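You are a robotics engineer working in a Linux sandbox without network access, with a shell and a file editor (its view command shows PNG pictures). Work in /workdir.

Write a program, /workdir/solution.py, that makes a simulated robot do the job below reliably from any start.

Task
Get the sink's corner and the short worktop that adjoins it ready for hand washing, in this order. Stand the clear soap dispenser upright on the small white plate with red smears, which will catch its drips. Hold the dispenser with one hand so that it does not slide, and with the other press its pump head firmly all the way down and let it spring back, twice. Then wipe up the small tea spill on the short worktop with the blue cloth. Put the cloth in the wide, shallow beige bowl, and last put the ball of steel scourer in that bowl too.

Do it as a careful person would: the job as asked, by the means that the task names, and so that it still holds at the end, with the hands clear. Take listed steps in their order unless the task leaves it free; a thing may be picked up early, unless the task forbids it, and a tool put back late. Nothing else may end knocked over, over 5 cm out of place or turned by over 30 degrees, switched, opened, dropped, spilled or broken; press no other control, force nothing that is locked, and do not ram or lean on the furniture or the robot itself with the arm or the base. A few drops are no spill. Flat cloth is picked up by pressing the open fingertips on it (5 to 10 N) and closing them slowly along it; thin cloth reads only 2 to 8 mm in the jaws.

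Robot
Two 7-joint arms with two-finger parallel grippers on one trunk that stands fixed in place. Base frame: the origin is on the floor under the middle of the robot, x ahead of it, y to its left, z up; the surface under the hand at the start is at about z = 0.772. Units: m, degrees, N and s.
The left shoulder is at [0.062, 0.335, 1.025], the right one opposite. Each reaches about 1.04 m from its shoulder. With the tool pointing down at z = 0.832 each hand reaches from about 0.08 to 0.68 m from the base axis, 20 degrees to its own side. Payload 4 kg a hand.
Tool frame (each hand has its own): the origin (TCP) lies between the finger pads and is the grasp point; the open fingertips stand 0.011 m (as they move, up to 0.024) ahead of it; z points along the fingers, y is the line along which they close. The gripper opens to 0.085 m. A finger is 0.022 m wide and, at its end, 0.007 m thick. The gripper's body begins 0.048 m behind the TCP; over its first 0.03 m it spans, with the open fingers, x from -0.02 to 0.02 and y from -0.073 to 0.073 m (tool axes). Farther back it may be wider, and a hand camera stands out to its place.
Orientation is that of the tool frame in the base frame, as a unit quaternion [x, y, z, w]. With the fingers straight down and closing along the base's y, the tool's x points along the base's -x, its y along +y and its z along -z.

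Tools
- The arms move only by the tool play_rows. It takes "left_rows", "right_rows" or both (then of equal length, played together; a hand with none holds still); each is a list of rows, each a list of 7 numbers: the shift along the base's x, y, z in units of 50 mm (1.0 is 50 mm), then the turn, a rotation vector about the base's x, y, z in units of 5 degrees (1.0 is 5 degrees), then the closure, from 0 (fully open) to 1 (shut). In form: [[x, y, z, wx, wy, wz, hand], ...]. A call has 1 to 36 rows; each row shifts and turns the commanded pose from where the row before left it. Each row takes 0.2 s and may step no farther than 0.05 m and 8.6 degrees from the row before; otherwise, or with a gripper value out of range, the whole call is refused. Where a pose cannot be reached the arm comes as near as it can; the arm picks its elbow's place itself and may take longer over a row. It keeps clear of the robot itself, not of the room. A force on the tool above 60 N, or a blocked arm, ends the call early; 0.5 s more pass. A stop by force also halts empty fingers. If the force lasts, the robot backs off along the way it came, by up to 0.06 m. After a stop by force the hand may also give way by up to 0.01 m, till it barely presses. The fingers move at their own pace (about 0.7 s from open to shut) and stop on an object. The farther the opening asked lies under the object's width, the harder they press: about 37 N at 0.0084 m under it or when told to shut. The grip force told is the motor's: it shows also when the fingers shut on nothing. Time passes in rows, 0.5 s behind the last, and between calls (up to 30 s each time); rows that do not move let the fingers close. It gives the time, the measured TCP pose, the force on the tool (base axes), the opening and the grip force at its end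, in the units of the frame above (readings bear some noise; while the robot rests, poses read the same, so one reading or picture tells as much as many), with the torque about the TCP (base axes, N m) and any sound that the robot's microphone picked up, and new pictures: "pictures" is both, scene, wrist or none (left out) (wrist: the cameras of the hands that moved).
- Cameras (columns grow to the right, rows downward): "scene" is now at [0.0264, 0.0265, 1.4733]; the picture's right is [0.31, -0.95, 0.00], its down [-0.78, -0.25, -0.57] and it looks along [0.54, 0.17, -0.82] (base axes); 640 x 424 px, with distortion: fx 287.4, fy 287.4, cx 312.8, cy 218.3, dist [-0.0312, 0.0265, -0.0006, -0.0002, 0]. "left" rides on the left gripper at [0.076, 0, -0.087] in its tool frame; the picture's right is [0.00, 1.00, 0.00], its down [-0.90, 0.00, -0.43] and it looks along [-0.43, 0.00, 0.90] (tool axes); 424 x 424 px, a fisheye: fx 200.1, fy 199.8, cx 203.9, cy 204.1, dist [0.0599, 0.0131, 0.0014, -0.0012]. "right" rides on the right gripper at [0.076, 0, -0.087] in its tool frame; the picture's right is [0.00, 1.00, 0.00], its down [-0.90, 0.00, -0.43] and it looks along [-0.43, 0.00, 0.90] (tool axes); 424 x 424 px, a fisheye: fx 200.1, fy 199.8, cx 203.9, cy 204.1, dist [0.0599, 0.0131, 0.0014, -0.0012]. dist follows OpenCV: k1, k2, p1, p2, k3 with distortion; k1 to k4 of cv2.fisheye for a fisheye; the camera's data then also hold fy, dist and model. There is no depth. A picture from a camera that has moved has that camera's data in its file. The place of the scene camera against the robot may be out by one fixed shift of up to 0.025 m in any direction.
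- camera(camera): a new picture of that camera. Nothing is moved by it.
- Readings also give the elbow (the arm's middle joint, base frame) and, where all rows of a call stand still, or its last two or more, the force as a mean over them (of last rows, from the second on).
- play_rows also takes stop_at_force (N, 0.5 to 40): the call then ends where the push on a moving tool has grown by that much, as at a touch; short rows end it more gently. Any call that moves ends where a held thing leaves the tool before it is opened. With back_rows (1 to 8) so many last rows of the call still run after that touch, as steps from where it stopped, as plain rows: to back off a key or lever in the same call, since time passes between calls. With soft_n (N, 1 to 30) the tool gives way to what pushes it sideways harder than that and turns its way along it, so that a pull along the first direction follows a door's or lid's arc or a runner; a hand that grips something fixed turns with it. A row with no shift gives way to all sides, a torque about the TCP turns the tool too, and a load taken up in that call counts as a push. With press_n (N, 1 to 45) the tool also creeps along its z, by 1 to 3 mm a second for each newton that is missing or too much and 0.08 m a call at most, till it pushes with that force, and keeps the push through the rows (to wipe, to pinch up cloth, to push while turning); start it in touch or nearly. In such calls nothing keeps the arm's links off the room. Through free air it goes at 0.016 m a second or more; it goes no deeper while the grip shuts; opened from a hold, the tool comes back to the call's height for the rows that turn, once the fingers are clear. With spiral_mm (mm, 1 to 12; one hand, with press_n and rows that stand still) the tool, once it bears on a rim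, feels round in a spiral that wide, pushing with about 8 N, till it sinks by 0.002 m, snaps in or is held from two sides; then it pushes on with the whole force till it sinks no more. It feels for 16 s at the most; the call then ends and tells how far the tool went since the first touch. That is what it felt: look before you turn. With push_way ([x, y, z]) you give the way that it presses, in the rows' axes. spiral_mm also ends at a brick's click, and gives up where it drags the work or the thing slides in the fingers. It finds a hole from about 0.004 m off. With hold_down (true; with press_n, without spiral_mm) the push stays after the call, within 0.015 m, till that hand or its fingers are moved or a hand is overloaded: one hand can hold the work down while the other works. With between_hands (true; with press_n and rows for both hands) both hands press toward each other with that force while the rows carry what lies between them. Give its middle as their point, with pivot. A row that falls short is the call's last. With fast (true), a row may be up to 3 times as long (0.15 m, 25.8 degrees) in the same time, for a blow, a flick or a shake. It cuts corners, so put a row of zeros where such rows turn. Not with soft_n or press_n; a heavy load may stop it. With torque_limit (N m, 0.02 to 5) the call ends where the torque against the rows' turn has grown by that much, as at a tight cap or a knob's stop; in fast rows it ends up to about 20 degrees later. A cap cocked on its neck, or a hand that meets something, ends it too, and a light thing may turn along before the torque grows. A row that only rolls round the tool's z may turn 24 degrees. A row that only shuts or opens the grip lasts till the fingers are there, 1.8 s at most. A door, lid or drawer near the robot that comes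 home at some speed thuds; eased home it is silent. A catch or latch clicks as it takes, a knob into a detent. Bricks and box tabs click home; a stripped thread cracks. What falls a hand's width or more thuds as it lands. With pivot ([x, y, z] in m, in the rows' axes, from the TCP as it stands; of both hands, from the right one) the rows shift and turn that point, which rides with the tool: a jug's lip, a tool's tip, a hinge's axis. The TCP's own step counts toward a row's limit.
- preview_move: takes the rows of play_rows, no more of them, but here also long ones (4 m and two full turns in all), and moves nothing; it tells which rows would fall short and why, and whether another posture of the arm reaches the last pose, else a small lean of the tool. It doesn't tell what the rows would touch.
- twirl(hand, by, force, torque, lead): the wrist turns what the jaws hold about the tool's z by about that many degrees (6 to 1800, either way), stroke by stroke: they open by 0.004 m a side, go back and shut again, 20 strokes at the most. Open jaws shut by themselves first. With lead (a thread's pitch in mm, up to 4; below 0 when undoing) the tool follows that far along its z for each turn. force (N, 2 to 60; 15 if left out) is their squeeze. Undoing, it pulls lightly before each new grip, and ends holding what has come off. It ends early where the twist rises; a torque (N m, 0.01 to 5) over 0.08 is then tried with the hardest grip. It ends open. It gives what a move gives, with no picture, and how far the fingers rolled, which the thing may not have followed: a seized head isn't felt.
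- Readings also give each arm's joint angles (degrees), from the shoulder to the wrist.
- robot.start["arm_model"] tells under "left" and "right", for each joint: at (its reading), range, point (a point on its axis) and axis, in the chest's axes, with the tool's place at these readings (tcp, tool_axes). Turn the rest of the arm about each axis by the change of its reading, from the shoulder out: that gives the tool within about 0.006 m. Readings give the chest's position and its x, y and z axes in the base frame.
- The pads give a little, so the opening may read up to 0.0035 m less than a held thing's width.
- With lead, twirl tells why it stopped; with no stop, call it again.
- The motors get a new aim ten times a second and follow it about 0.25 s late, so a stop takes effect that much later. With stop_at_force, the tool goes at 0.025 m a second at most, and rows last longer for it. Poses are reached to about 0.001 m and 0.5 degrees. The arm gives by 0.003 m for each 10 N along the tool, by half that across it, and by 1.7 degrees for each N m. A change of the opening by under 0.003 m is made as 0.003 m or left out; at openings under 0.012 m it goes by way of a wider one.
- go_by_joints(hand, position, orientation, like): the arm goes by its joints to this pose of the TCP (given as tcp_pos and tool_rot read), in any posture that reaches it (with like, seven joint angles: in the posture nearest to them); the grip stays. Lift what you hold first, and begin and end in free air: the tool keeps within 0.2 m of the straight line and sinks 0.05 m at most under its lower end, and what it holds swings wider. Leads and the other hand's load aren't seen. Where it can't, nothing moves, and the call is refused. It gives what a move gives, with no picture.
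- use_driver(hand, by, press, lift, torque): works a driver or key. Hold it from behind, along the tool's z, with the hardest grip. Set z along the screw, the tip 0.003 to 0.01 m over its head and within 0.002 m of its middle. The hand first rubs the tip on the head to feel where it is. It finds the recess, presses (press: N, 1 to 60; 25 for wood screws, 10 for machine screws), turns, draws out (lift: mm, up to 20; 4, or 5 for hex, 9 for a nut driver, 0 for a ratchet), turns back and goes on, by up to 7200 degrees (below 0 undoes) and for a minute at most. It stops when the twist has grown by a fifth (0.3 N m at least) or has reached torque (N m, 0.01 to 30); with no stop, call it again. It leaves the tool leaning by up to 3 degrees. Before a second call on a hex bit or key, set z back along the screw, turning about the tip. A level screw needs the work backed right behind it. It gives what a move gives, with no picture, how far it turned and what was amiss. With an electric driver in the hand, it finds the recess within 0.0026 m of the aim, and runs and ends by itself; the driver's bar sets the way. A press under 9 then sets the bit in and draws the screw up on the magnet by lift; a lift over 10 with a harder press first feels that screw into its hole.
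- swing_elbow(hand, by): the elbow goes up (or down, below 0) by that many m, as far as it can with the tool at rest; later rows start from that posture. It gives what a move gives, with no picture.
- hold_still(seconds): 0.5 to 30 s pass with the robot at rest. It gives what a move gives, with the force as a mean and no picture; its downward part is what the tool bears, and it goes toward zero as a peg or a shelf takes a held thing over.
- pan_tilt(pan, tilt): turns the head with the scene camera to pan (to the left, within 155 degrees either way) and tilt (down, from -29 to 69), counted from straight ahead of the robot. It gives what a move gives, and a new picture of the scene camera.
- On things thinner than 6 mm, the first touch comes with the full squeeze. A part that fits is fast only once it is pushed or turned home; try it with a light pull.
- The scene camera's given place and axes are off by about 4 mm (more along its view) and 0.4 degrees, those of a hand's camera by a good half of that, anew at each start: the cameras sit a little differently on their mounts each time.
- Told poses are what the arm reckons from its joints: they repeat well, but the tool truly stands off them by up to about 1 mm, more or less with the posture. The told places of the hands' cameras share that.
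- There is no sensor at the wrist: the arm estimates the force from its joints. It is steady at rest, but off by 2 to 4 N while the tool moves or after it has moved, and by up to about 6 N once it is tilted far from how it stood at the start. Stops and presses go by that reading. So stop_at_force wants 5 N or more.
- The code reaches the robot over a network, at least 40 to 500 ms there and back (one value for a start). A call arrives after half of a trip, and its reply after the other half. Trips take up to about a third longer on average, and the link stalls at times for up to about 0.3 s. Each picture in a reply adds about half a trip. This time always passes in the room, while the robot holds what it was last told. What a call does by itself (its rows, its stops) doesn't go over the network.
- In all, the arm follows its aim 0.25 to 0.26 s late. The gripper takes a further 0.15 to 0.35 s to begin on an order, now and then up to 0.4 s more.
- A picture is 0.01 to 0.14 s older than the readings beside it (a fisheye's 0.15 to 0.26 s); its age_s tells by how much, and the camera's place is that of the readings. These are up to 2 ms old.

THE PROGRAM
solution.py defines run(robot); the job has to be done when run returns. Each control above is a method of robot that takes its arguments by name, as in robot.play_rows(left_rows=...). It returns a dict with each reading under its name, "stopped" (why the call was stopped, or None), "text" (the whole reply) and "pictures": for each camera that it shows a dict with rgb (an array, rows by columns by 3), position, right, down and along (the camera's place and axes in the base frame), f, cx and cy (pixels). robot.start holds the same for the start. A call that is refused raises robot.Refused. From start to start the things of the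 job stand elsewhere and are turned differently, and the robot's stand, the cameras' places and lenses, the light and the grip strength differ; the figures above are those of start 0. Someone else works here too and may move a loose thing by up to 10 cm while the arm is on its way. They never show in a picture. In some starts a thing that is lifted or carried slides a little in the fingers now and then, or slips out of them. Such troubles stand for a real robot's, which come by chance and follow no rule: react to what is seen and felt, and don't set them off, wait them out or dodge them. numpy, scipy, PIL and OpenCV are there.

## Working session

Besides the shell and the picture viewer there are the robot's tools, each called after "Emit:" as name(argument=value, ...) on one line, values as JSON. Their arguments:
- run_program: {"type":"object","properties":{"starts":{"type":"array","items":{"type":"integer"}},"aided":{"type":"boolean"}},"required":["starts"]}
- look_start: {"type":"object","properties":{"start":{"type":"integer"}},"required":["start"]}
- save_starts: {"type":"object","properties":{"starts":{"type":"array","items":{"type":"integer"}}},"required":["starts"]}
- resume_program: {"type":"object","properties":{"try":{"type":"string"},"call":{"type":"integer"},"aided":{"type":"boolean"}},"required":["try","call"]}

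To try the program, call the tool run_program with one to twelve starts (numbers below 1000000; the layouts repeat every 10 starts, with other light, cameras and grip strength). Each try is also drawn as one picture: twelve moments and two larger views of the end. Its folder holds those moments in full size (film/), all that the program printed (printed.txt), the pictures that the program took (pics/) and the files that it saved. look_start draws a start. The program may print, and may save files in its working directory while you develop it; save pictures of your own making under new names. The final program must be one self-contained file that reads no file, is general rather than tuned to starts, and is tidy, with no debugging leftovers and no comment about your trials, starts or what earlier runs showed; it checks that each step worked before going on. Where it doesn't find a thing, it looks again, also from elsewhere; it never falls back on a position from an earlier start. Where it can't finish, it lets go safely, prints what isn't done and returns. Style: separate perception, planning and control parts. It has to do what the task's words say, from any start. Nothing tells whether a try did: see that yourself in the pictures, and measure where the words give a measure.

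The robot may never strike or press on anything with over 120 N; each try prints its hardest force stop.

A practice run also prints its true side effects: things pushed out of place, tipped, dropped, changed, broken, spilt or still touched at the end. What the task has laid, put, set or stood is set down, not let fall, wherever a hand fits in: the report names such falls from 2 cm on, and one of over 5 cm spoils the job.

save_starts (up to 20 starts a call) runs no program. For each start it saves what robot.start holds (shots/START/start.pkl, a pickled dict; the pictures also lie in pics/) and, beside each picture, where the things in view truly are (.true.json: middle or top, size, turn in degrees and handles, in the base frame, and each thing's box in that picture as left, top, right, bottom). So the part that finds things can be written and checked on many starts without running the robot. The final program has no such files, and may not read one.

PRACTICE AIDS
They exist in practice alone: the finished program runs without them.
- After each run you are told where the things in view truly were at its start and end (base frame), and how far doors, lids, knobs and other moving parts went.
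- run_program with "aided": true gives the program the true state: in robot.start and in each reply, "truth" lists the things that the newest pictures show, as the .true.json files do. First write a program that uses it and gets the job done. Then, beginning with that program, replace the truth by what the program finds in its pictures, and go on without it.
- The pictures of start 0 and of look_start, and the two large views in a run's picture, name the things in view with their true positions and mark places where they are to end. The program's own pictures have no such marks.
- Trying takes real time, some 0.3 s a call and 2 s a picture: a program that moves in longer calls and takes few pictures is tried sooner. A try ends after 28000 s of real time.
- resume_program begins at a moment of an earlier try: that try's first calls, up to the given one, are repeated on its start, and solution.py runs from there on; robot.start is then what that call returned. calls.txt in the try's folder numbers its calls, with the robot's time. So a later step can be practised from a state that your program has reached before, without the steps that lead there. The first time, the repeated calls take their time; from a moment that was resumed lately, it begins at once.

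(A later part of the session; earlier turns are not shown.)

View /workdir/view/a.png

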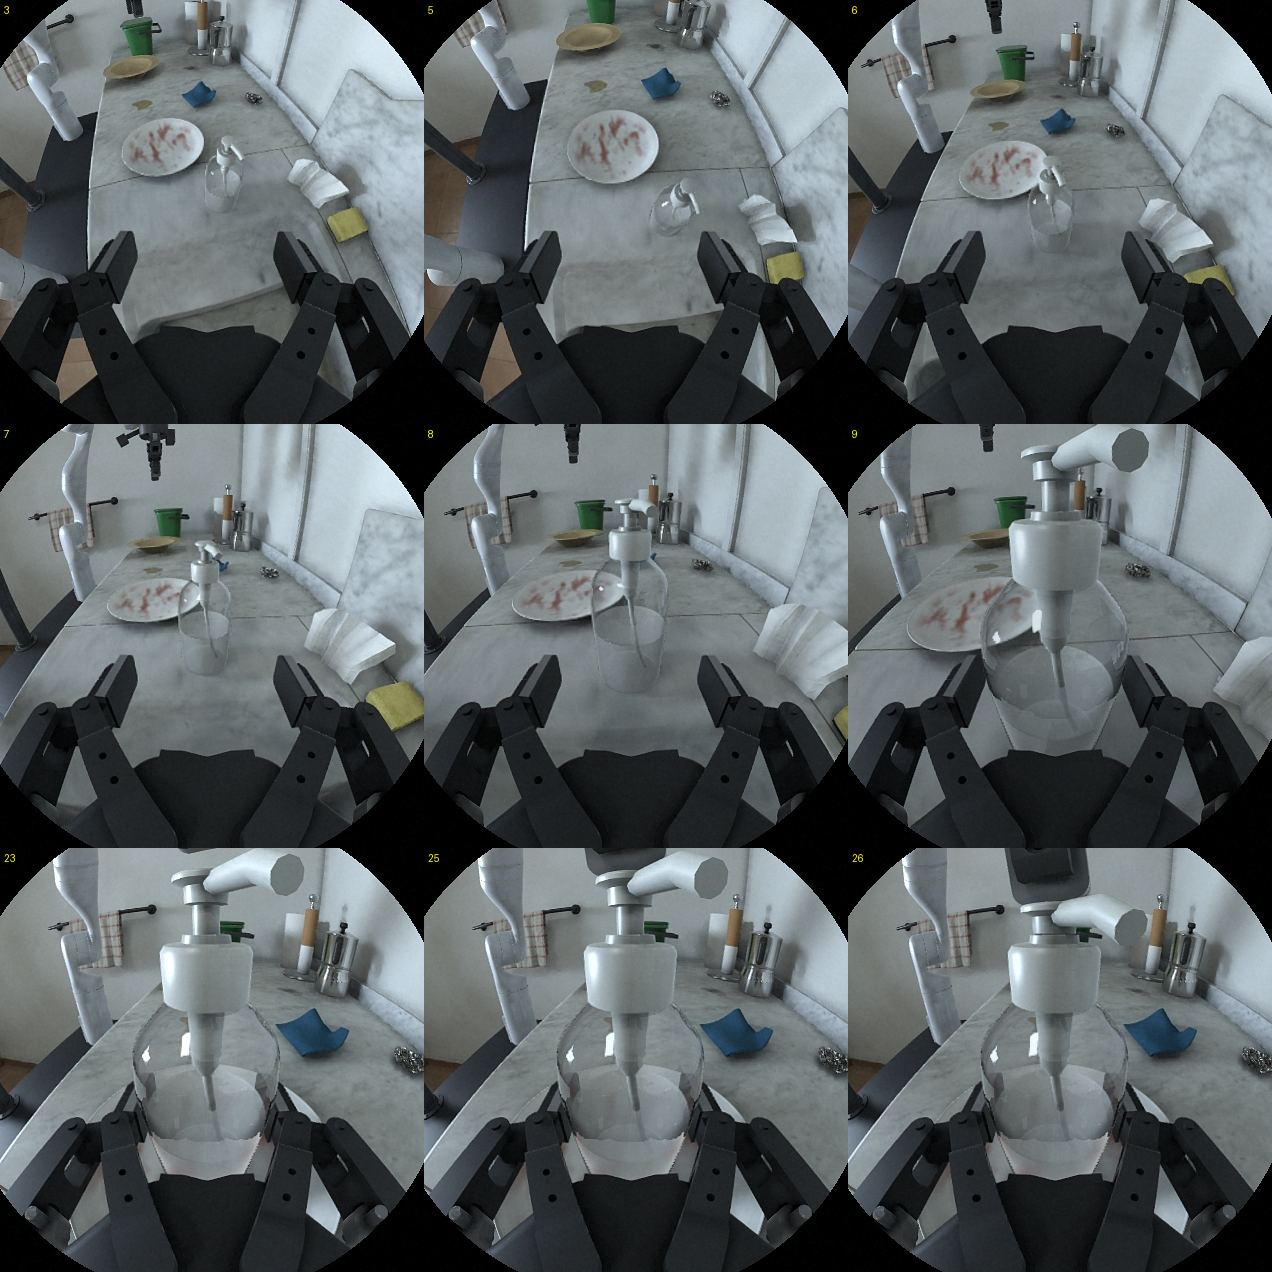

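Emit:
run_program(starts=[11,12,13,15,16,17,18,19], aided=true)

```text
start 11: the program ran to its end; ended at 133 s after 115 calls; force stops 0; side effects: none; picture: runs/009_start11/film.png
truly, at the start (base frame, m): clear soap dispenser middle [0.511, -0.206, 0.972], turned 128.0 degrees; side plate middle [0.447, -0.03, 0.91], turned -90.0 degrees; soap pump middle [0.514, -0.199, 1.056], slid to -0.0 (shut 0.0, open 0.009); blue scouring cloth middle [0.594, 0.179, 0.912], its own corners [[0.539, 0.212, 0.901], [0.561, 0.122, 0.901], [0.639, 0.156, 0.931], [0.639, 0.242, 0.901]], 94% lying open; pasta bowl middle [0.336, 0.471, 0.922], turned 180.0 degrees; steel scourer middle [0.735, 0.08, 0.912], turned -45.0 degrees
truly, at the end (base frame, m): clear soap dispenser middle [0.446, -0.029, 0.978], turned 146.0 degrees; side plate middle [0.448, -0.03, 0.91], turned -90.0 degrees; soap pump middle [0.447, -0.021, 1.062], slid to -0.0 (shut 0.0, open 0.009); blue scouring cloth middle [0.331, 0.486, 0.917], its own corners [[0.273, 0.5, 0.931], [0.308, 0.426, 0.906], [0.377, 0.474, 0.931], [0.359, 0.554, 0.946]], 90% lying open; pasta bowl middle [0.336, 0.471, 0.922], turned 180.0 degrees; steel scourer middle [0.332, 0.464, 0.921], turned 3.0 degrees; food waste caddy lid middle [0.429, 0.72, 1.065], turned to -0.0 degrees (shut 0.0, open 108.0); food waste caddy middle [0.43, 0.72, 0.979], turned -90.0 degrees; food waste caddy handle middle [0.505, 0.719, 1.025], turned to -94.0 degrees (shut -94.0, open 94.0); creased paper towel middle [0.729, -0.237, 0.932], its own corners [[0.725, -0.175, 0.9], [0.762, -0.266, 0.9], [0.781, -0.289, 0.961], [0.711, -0.197, 0.973]], 29% lying open; yellow sponge middle [0.782, -0.338, 0.911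]; spent kitchen roll core middle [0.72, 0.63, 1.024], turned -90.0 degrees; knob middle [0.72, 0.63, 1.175], turned -90.0 degrees; coffee pot middle [0.74, 0.44, 1.0], turned -120.0 degrees; kitchen roll stand middle [0.72, 0.63, 1.037], turned -90.0 degrees
truly, parts that move: soap pump slides from 0 (shut) to 9 (open) mm: -0 at the start, -0 to 9 on the way, -0 at the end; hot tap turns from 0 (shut) to 90 (open) degrees: 0 at the start, 0 to 0 on the way, 0 at the end; cold tap turns from 0 (shut) to 90 (open) degrees: 0 at the start, 0 to 0 on the way, 0 at the end; swivel spout turns from 0 (shut) to 80 (open) degrees: 0 at the start, 0 to 0 on the way, 0 at the end; right pan cupboard door turns from 0 (shut) to 108 (open) degrees: 0 at the start, 0 to 0 on the way, 0 at the end; food waste caddy lid turns from 0 (shut) to 108 (open) degrees: -0 at the start, -0 to -0 on the way, -0 at the end; food waste caddy handle turns from -94 (shut) to 94 (open) degrees: -94 at the start, -94 to -94 on the way, -94 at the end

start 12: the program ran to its end; ended at 168 s after 115 calls; force stops 0; side effects: none; picture: runs/009_start12/film.png
truly, at the start (base frame, m): clear soap dispenser middle [0.658, -0.276, 0.972], turned 113.0 degrees; side plate middle [0.447, -0.08, 0.91], turned -90.0 degrees; soap pump middle [0.663, -0.27, 1.056], slid to -0.0 (shut 0.0, open 0.009); blue scouring cloth middle [0.594, 0.129, 0.912], its own corners [[0.539, 0.162, 0.901], [0.561, 0.072, 0.901], [0.639, 0.106, 0.931], [0.639, 0.192, 0.901]], 94% lying open; pasta bowl middle [0.374, 0.413, 0.922], turned -46.0 degrees; steel scourer middle [0.775, 0.059, 0.912], turned -130.0 degrees; cold tap middle [0.705, -0.764, 1.154], turned to 0.0 degrees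 (shut 0.0, open 90.0)
truly, at the end (base frame, m): clear soap dispenser middle [0.447, -0.081, 0.978], turned 179.0 degrees; side plate middle [0.447, -0.08, 0.91], turned -90.0 degrees; soap pump middle [0.444, -0.074, 1.062], slid to -0.0 (shut 0.0, open 0.009); blue scouring cloth middle [0.369, 0.431, 0.918], its own corners [[0.312, 0.447, 0.932], [0.345, 0.369, 0.906], [0.414, 0.416, 0.933], [0.4, 0.497, 0.947]], 91% lying open; pasta bowl middle [0.374, 0.413, 0.922], turned -46.0 degrees; steel scourer middle [0.369, 0.408, 0.921], turned -88.0 degrees; food waste caddy lid middle [0.429, 0.67, 1.065], turned to -0.0 degrees (shut 0.0, open 108.0); food waste caddy middle [0.43, 0.67, 0.979], turned -90.0 degrees; food waste caddy handle middle [0.505, 0.669, 1.025], turned to -94.0 degrees (shut -94.0, open 94.0); creased paper towel middle [0.729, -0.287, 0.932], its own corners [[0.725, -0.225, 0.9], [0.762, -0.316, 0.9], [0.781, -0.339, 0.961], [0.711, -0.247, 0.973]], 29% lying open; spent kitchen roll core middle [0.72, 0.58, 1.024], turned -90.0 degrees; coffee pot middle [0.74, 0.39, 1.0], turned -120.0 degrees; knob middle [0.72, 0.58, 1.175], turned -90.0 degrees; yellow sponge middle [0.782, -0.388, 0.911]; kitchen roll stand middle [0.72, 0.58, 1.037], turned -90.0 degrees
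truly, parts that move: soap pump slides from 0 (shut) to 9 (open) mm: -0 at the start, -0 to 9 on the way, -0 at the end; cold tap turns from 0 (shut) to 90 (open) degrees: 0 at the start, 0 to 0 on the way, 0 at the end; hot tap turns from 0 (shut) to 90 (open) degrees: 0 at the start, 0 to 0 on the way, 0 at the end; swivel spout turns from 0 (shut) to 80 (open) degrees: 0 at the start, 0 to 0 on the way, 0 at the end; right pan cupboard door turns from 0 (shut) to 108 (open) degrees: 0 at the start, 0 to 0 on the way, 0 at the end; food waste caddy lid turns from 0 (shut) to 108 (open) degrees: -0 at the start, -0 to -0 on the way, -0 at the end; food waste caddy handle turns from -94 (shut) to 94 (open) degrees: -94 at the start, -94 to -94 on the way, -94 at the end

start 13: the program ran to its end; ended at 145 s after 115 calls; force stops 0; side effects: none; picture: runs/009_start13/film.png
truly, at the start (base frame, m): clear soap dispenser middle [0.529, -0.293, 0.972], turned -172.0 degrees; side plate middle [0.397, -0.08, 0.91], turned -90.0 degrees; soap pump middle [0.525, -0.287, 1.056], slid to -0.0 (shut 0.0, open 0.009); blue scouring cloth middle [0.544, 0.129, 0.912], its own corners [[0.489, 0.162, 0.901], [0.511, 0.072, 0.901], [0.589, 0.106, 0.931], [0.589, 0.192, 0.901]], 94% lying open; pasta bowl middle [0.409, 0.386, 0.922], turned 111.0 degrees; steel scourer middle [0.731, 0.018, 0.912], turned -82.0 degrees
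truly, at the end (base frame, m): clear soap dispenser middle [0.397, -0.079, 0.978], turned -144.0 degrees; side plate middle [0.397, -0.08, 0.91], turned -90.0 degrees; soap pump middle [0.39, -0.075, 1.062], slid to -0.0 (shut 0.0, open 0.009); blue scouring cloth middle [0.407, 0.399, 0.917], its own corners [[0.35, 0.416, 0.929], [0.379, 0.343, 0.906], [0.45, 0.382, 0.933], [0.443, 0.464, 0.945]], 90% lying open; pasta bowl middle [0.409, 0.386, 0.922], turned 111.0 degrees; steel scourer middle [0.405, 0.38, 0.921], turned -40.0 degrees; food waste caddy lid middle [0.379, 0.67, 1.065], turned to -0.0 degrees (shut 0.0, open 108.0); food waste caddy handle middle [0.455, 0.669, 1.025], turned to -94.0 degrees (shut -94.0, open 94.0); food waste caddy middle [0.38, 0.67, 0.979], turned -90.0 degrees; coffee pot middle [0.69, 0.39, 1.0], turned -120.0 degrees; creased paper towel middle [0.679, -0.287, 0.932], its own corners [[0.675, -0.225, 0.9], [0.712, -0.316, 0.9], [0.731, -0.339, 0.961], [0.661, -0.247, 0.973]], 29% lying open; spent kitchen roll core middle [0.67, 0.58, 1.024], turned -90.0 degrees; knob middle [0.67, 0.58, 1.175], turned -90.0 degrees; kitchen roll stand middle [0.67, 0.58, 1.037], turned -90.0 degrees; yellow sponge middle [0.732, -0.388, 0.911]
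truly, parts that move: soap pump slides from 0 (shut) to 9 (open) mm: -0 at the start, -0 to 9 on the way, -0 at the end; hot tap turns from 0 (shut) to 90 (open) degrees: 0 at the start, 0 to 0 on the way, 0 at the end; cold tap turns from 0 (shut) to 90 (open) degrees: 0 at the start, 0 to 0 on the way, 0 at the end; swivel spout turns from 0 (shut) to 80 (open) degrees: 0 at the start, 0 to 0 on the way, 0 at the end; right pan cupboard door turns from 0 (shut) to 108 (open) degrees: 0 at the start, 0 to 0 on the way, 0 at the end; food waste caddy handle turns from -94 (shut) to 94 (open) degrees: -94 at the start, -94 to -94 on the way, -94 at the end; food waste caddy lid turns from 0 (shut) to 108 (open) degrees: -0 at the start, -0 to -0 on the way, -0 at the end

start 15: the program ran to its end; ended at 157 s after 115 calls; force stops 0; side effects: none; picture: runs/009_start15/film.png
truly, at the start (base frame, m): clear soap dispenser middle [0.639, -0.245, 0.972], turned 150.0 degrees; side plate middle [0.447, -0.13, 0.91], turned -90.0 degrees; soap pump middle [0.64, -0.237, 1.056], slid to -0.0 (shut 0.0, open 0.009); blue scouring cloth middle [0.594, 0.079, 0.912], its own corners [[0.539, 0.112, 0.901], [0.561, 0.022, 0.901], [0.639, 0.056, 0.931], [0.639, 0.142, 0.901]], 94% lying open; pasta bowl middle [0.353, 0.32, 0.922], turned 176.0 degrees; steel scourer middle [0.685, -0.041, 0.912], turned -109.0 degrees
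truly, at the end (base frame, m): clear soap dispenser middle [0.447, -0.128, 0.978], turned -179.0 degrees; side plate middle [0.447, -0.13, 0.91], turned -90.0 degrees; soap pump middle [0.444, -0.121, 1.062], slid to -0.0 (shut 0.0, open 0.009); blue scouring cloth middle [0.351, 0.324, 0.916], its own corners [[0.29, 0.33, 0.923], [0.33, 0.279, 0.907], [0.397, 0.314, 0.93], [0.374, 0.393, 0.938]], 87% lying open; pasta bowl middle [0.353, 0.32, 0.922], turned 176.0 degrees; steel scourer middle [0.353, 0.319, 0.926], turned -62.0 degrees; food waste caddy lid middle [0.429, 0.62, 1.065], turned to -0.0 degrees (shut 0.0, open 108.0); food waste caddy middle [0.43, 0.62, 0.979], turned -90.0 degrees; food waste caddy handle middle [0.505, 0.619, 1.025], turned to -94.0 degrees (shut -94.0, open 94.0); creased paper towel middle [0.729, -0.337, 0.932], its own corners [[0.725, -0.275, 0.9], [0.762, -0.366, 0.9], [0.781, -0.389, 0.961], [0.711, -0.297, 0.973]], 29% lying open; yellow sponge middle [0.782, -0.438, 0.911]; coffee pot middle [0.74, 0.34, 1.0], turned -120.0 degrees; spent kitchen roll core middle [0.72, 0.53, 1.024], turned -90.0 degrees; knob middle [0.72, 0.53, 1.175], turned -90.0 degrees
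truly, parts that move: soap pump slides from 0 (shut) to 9 (open) mm: -0 at the start, -0 to 9 on the way, -0 at the end; hot tap turns from 0 (shut) to 90 (open) degrees: 0 at the start, 0 to 0 on the way, 0 at the end; swivel spout turns from 0 (shut) to 80 (open) degrees: 0 at the start, 0 to 0 on the way, 0 at the end; right pan cupboard door turns from 0 (shut) to 108 (open) degrees: 0 at the start, 0 to 0 on the way, 0 at the end; food waste caddy lid turns from 0 (shut) to 108 (open) degrees: -0 at the start, -0 to -0 on the way, -0 at the end; food waste caddy handle turns from -94 (shut) to 94 (open) degrees: -94 at the start, -94 to -94 on the way, -94 at the end

start 16: the program ran to its end; ended at 153 s after 115 calls; force stops 0; side effects: none; picture: runs/009_start16/film.png
truly, at the start (base frame, m): clear soap dispenser middle [0.428, -0.216, 0.972], turned -81.0 degrees; side plate middle [0.447, -0.03, 0.91], turned -90.0 degrees; soap pump middle [0.422, -0.221, 1.056], slid to -0.0 (shut 0.0, open 0.009); blue scouring cloth middle [0.594, 0.179, 0.912], its own corners [[0.539, 0.212, 0.901], [0.561, 0.122, 0.901], [0.639, 0.156, 0.931], [0.639, 0.242, 0.901]], 94% lying open; pasta bowl middle [0.351, 0.397, 0.922], turned -14.0 degrees; steel scourer middle [0.705, 0.065, 0.912], turned 34.0 degrees
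truly, at the end (base frame, m): clear soap dispenser middle [0.447, -0.03, 0.978], turned -77.0 degrees; side plate middle [0.448, -0.03, 0.91], turned -90.0 degrees; soap pump middle [0.441, -0.035, 1.062], slid to -0.0 (shut 0.0, open 0.009); blue scouring cloth middle [0.349, 0.41, 0.917], its own corners [[0.292, 0.429, 0.928], [0.32, 0.355, 0.906], [0.39, 0.394, 0.933], [0.386, 0.474, 0.945]], 90% lying open; pasta bowl middle [0.351, 0.397, 0.922], turned -14.0 degrees; steel scourer middle [0.349, 0.392, 0.922], turned 77.0 degrees; food waste caddy lid middle [0.429, 0.72, 1.065], turned to -0.0 degrees (shut 0.0, open 108.0); food waste caddy middle [0.43, 0.72, 0.979], turned -90.0 degrees; food waste caddy handle middle [0.505, 0.719, 1.025], turned to -94.0 degrees (shut -94.0, open 94.0); creased paper towel middle [0.729, -0.237, 0.932], its own corners [[0.725, -0.175, 0.9], [0.762, -0.266, 0.9], [0.781, -0.289, 0.961], [0.711, -0.197, 0.973]], 29% lying open; yellow sponge middle [0.782, -0.338, 0.911]; coffee pot middle [0.74, 0.44, 1.0], turned -120.0 degrees; spent kitchen roll core middle [0.72, 0.63, 1.024], turned -90.0 degrees; knob middle [0.72, 0.63, 1.175], turned -90.0 degrees
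truly, parts that move: soap pump slides from 0 (shut) to 9 (open) mm: -0 at the start, -0 to 9 on the way, -0 at the end; hot tap turns from 0 (shut) to 90 (open) degrees: 0 at the start, 0 to 0 on the way, 0 at the end; swivel spout turns from 0 (shut) to 80 (open) degrees: 0 at the start, 0 to 0 on the way, 0 at the end; cold tap turns from 0 (shut) to 90 (open) degrees: 0 at the start, 0 to 0 on the way, 0 at the end; right pan cupboard door turns from 0 (shut) to 108 (open) degrees: 0 at the start, 0 to 0 on the way, 0 at the end; food waste caddy lid turns from 0 (shut) to 108 (open) degrees: -0 at the start, -0 to -0 on the way, -0 at the end; food waste caddy handle turns from -94 (shut) to 94 (open) degrees: -94 at the start, -94 to -94 on the way, -94 at the end

start 17: the program ran to its end; ended at 153 s after 115 calls; force stops 0; side effects: none; picture: runs/009_start17/film.png
truly, at the start (base frame, m): clear soap dispenser middle [0.524, -0.19, 0.972], turned -105.0 degrees; side plate middle [0.447, -0.03, 0.91], turned -90.0 degrees; soap pump middle [0.516, -0.192, 1.056], slid to -0.0 (shut 0.0, open 0.009); blue scouring cloth middle [0.594, 0.179, 0.912], its own corners [[0.539, 0.212, 0.901], [0.561, 0.122, 0.901], [0.639, 0.156, 0.931], [0.639, 0.242, 0.901]], 94% lying open; pasta bowl middle [0.376, 0.433, 0.922], turned -127.0 degrees; steel scourer middle [0.741, 0.174, 0.912], turned 169.0 degrees
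truly, at the end (base frame, m): clear soap dispenser middle [0.446, -0.03, 0.978], turned -79.0 degrees; side plate middle [0.448, -0.03, 0.91], turned -90.0 degrees; soap pump middle [0.44, -0.035, 1.062], slid to -0.0 (shut 0.0, open 0.009); blue scouring cloth middle [0.372, 0.448, 0.918], its own corners [[0.315, 0.466, 0.931], [0.344, 0.391, 0.906], [0.415, 0.431, 0.932], [0.409, 0.512, 0.946]], 90% lying open; pasta bowl middle [0.376, 0.433, 0.922], turned -127.0 degrees; steel scourer middle [0.374, 0.427, 0.922], turned -152.0 degrees; food waste caddy lid middle [0.429, 0.72, 1.065], turned to -0.0 degrees (shut 0.0, open 108.0); food waste caddy middle [0.43, 0.72, 0.979], turned -90.0 degrees; food waste caddy handle middle [0.505, 0.719, 1.025], turned to -94.0 degrees (shut -94.0, open 94.0); creased paper towel middle [0.729, -0.237, 0.932], its own corners [[0.725, -0.175, 0.9], [0.762, -0.266, 0.9], [0.781, -0.289, 0.961], [0.711, -0.197, 0.973]], 29% lying open; coffee pot middle [0.74, 0.44, 1.0], turned -120.0 degrees; spent kitchen roll core middle [0.72, 0.63, 1.024], turned -90.0 degrees; yellow sponge middle [0.782, -0.338, 0.911]; knob middle [0.72, 0.63, 1.175], turned -90.0 degrees; kitchen roll stand middle [0.72, 0.63, 1.037], turned -90.0 degrees
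truly, parts that move: soap pump slides from 0 (shut) to 9 (open) mm: -0 at the start, -0 to 9 on the way, -0 at the end; hot tap turns from 0 (shut) to 90 (open) degrees: 0 at the start, 0 to 0 on the way, 0 at the end; cold tap turns from 0 (shut) to 90 (open) degrees: 0 at the start, 0 to 0 on the way, 0 at the end; swivel spout turns from 0 (shut) to 80 (open) degrees: 0 at the start, 0 to 0 on the way, 0 at the end; right pan cupboard door turns from 0 (shut) to 108 (open) degrees: 0 at the start, 0 to 0 on the way, 0 at the end; food waste caddy lid turns from 0 (shut) to 108 (open) degrees: -0 at the start, -0 to -0 on the way, -0 at the end; food waste caddy handle turns from -94 (shut) to 94 (open) degrees: -94 at the start, -94 to -94 on the way, -94 at the end

start 18: the program ran to its end; ended at 158 s after 115 calls; force stops 0; side effects: none; picture: runs/009_start18/film.png
truly, at the start (base frame, m): clear soap dispenser middle [0.498, -0.193, 0.972], turned -25.0 degrees; side plate middle [0.447, -0.03, 0.91], turned -90.0 degrees; soap pump middle [0.498, -0.201, 1.056], slid to -0.0 (shut 0.0, open 0.009); blue scouring cloth middle [0.594, 0.179, 0.912], its own corners [[0.539, 0.212, 0.901], [0.561, 0.122, 0.901], [0.639, 0.156, 0.931], [0.639, 0.242, 0.901]], 94% lying open; pasta bowl middle [0.371, 0.422, 0.922], turned -175.0 degrees; steel scourer middle [0.774, 0.016, 0.912], turned 96.0 degrees
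truly, at the end (base frame, m): clear soap dispenser middle [0.448, -0.029, 0.978], turned -28.0 degrees; side plate middle [0.448, -0.03, 0.91], turned -90.0 degrees; soap pump middle [0.447, -0.037, 1.062], slid to -0.0 (shut 0.0, open 0.009); blue scouring cloth middle [0.37, 0.434, 0.917], its own corners [[0.312, 0.452, 0.927], [0.342, 0.378, 0.906], [0.413, 0.417, 0.933], [0.407, 0.499, 0.945]], 90% lying open; pasta bowl middle [0.371, 0.422, 0.922], turned -175.0 degrees; steel scourer middle [0.367, 0.416, 0.921], turned 137.0 degrees; food waste caddy lid middle [0.429, 0.72, 1.065], turned to -0.0 degrees (shut 0.0, open 108.0); food waste caddy middle [0.43, 0.72, 0.979], turned -90.0 degrees; food waste caddy handle middle [0.505, 0.719, 1.025], turned to -94.0 degrees (shut -94.0, open 94.0); creased paper towel middle [0.729, -0.237, 0.932], its own corners [[0.725, -0.175, 0.9], [0.762, -0.266, 0.9], [0.781, -0.289, 0.961], [0.711, -0.197, 0.973]], 29% lying open; coffee pot middle [0.74, 0.44, 1.0], turned -120.0 degrees; yellow sponge middle [0.782, -0.338, 0.911]; spent kitchen roll core middle [0.72, 0.63, 1.024], turned -90.0 degrees; knob middle [0.72, 0.63, 1.175], turned -90.0 degrees; kitchen roll stand middle [0.72, 0.63, 1.037], turned -90.0 degrees
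truly, parts that move: soap pump slides from 0 (shut) to 9 (open) mm: -0 at the start, -0 to 9 on the way, -0 at the end; hot tap turns from 0 (shut) to 90 (open) degrees: 0 at the start, 0 to 0 on the way, 0 at the end; swivel spout turns from 0 (shut) to 80 (open) degrees: 0 at the start, 0 to 0 on the way, 0 at the end; cold tap turns from 0 (shut) to 90 (open) degrees: 0 at the start, 0 to 0 on the way, 0 at the end; right pan cupboard door turns from 0 (shut) to 108 (open) degrees: 0 at the start, 0 to 0 on the way, 0 at the end; food waste caddy lid turns from 0 (shut) to 108 (open) degrees: -0 at the start, -0 to -0 on the way, -0 at the end; food waste caddy handle turns from -94 (shut) to 94 (open) degrees: -94 at the start, -94 to -94 on the way, -94 at the end

start 19: the program ran to its end; ended at 136 s after 115 calls; force stops 0; side effects: plate was pushed out of place; picture: runs/009_start19/film.png
truly, at the start (base frame, m): clear soap dispenser middle [0.586, -0.261, 0.972], turned -162.0 degrees; side plate middle [0.447, -0.08, 0.91], turned -90.0 degrees; soap pump middle [0.581, -0.256, 1.056], slid to -0.0 (shut 0.0, open 0.009); blue scouring cloth middle [0.594, 0.129, 0.912], its own corners [[0.539, 0.162, 0.901], [0.561, 0.072, 0.901], [0.639, 0.106, 0.931], [0.639, 0.192, 0.901]], 94% lying open; pasta bowl middle [0.398, 0.391, 0.922], turned -5.0 degrees; steel scourer middle [0.773, 0.112, 0.912], turned 121.0 degrees
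truly, at the end (base frame, m): clear soap dispenser middle [0.447, -0.081, 0.972], turned -128.0 degrees; side plate middle [0.51, 0.046, 0.91], turned -67.0 degrees; soap pump middle [0.439, -0.079, 1.056], slid to -0.0 (shut 0.0, open 0.009); blue scouring cloth middle [0.398, 0.399, 0.916], its own corners [[0.339, 0.393, 0.919], [0.381, 0.344, 0.907], [0.445, 0.39, 0.93], [0.416, 0.469, 0.943]], 88% lying open; pasta bowl middle [0.398, 0.391, 0.922], turned -5.0 degrees; steel scourer middle [0.399, 0.391, 0.927], turned 164.0 degrees; food waste caddy lid middle [0.429, 0.67, 1.065], turned to -0.0 degrees (shut 0.0, open 108.0); food waste caddy middle [0.43, 0.67, 0.979], turned -90.0 degrees; food waste caddy handle middle [0.505, 0.669, 1.025], turned to -94.0 degrees (shut -94.0, open 94.0); creased paper towel middle [0.729, -0.287, 0.932], its own corners [[0.725, -0.225, 0.9], [0.762, -0.316, 0.9], [0.781, -0.339, 0.961], [0.711, -0.247, 0.973]], 29% lying open; coffee pot middle [0.74, 0.39, 1.0], turned -120.0 degrees; spent kitchen roll core middle [0.72, 0.58, 1.024], turned -90.0 degrees; knob middle [0.72, 0.58, 1.175], turned -90.0 degrees; yellow sponge middle [0.782, -0.388, 0.911]; kitchen roll stand middle [0.72, 0.58, 1.037], turned -90.0 degrees
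truly, parts that move: soap pump slides from 0 (shut) to 9 (open) mm: -0 at the start, -0 to 9 on the way, -0 at the end; hot tap turns from 0 (shut) to 90 (open) degrees: 0 at the start, 0 to 0 on the way, 0 at the end; swivel spout turns from 0 (shut) to 80 (open) degrees: 0 at the start, 0 to 0 on the way, 0 at the end; cold tap turns from 0 (shut) to 90 (open) degrees: 0 at the start, 0 to 0 on the way, 0 at the end; right pan cupboard door turns from 0 (shut) to 108 (open) degrees: 0 at the start, 0 to 0 on the way, 0 at the end; food waste caddy handle turns from -94 (shut) to 94 (open) degrees: -94 at the start, -94 to -94 on the way, -94 at the end; food waste caddy lid turns from 0 (shut) to 108 (open) degrees: -0 at the start, -0 to -0 on the way, -0 at the end
```

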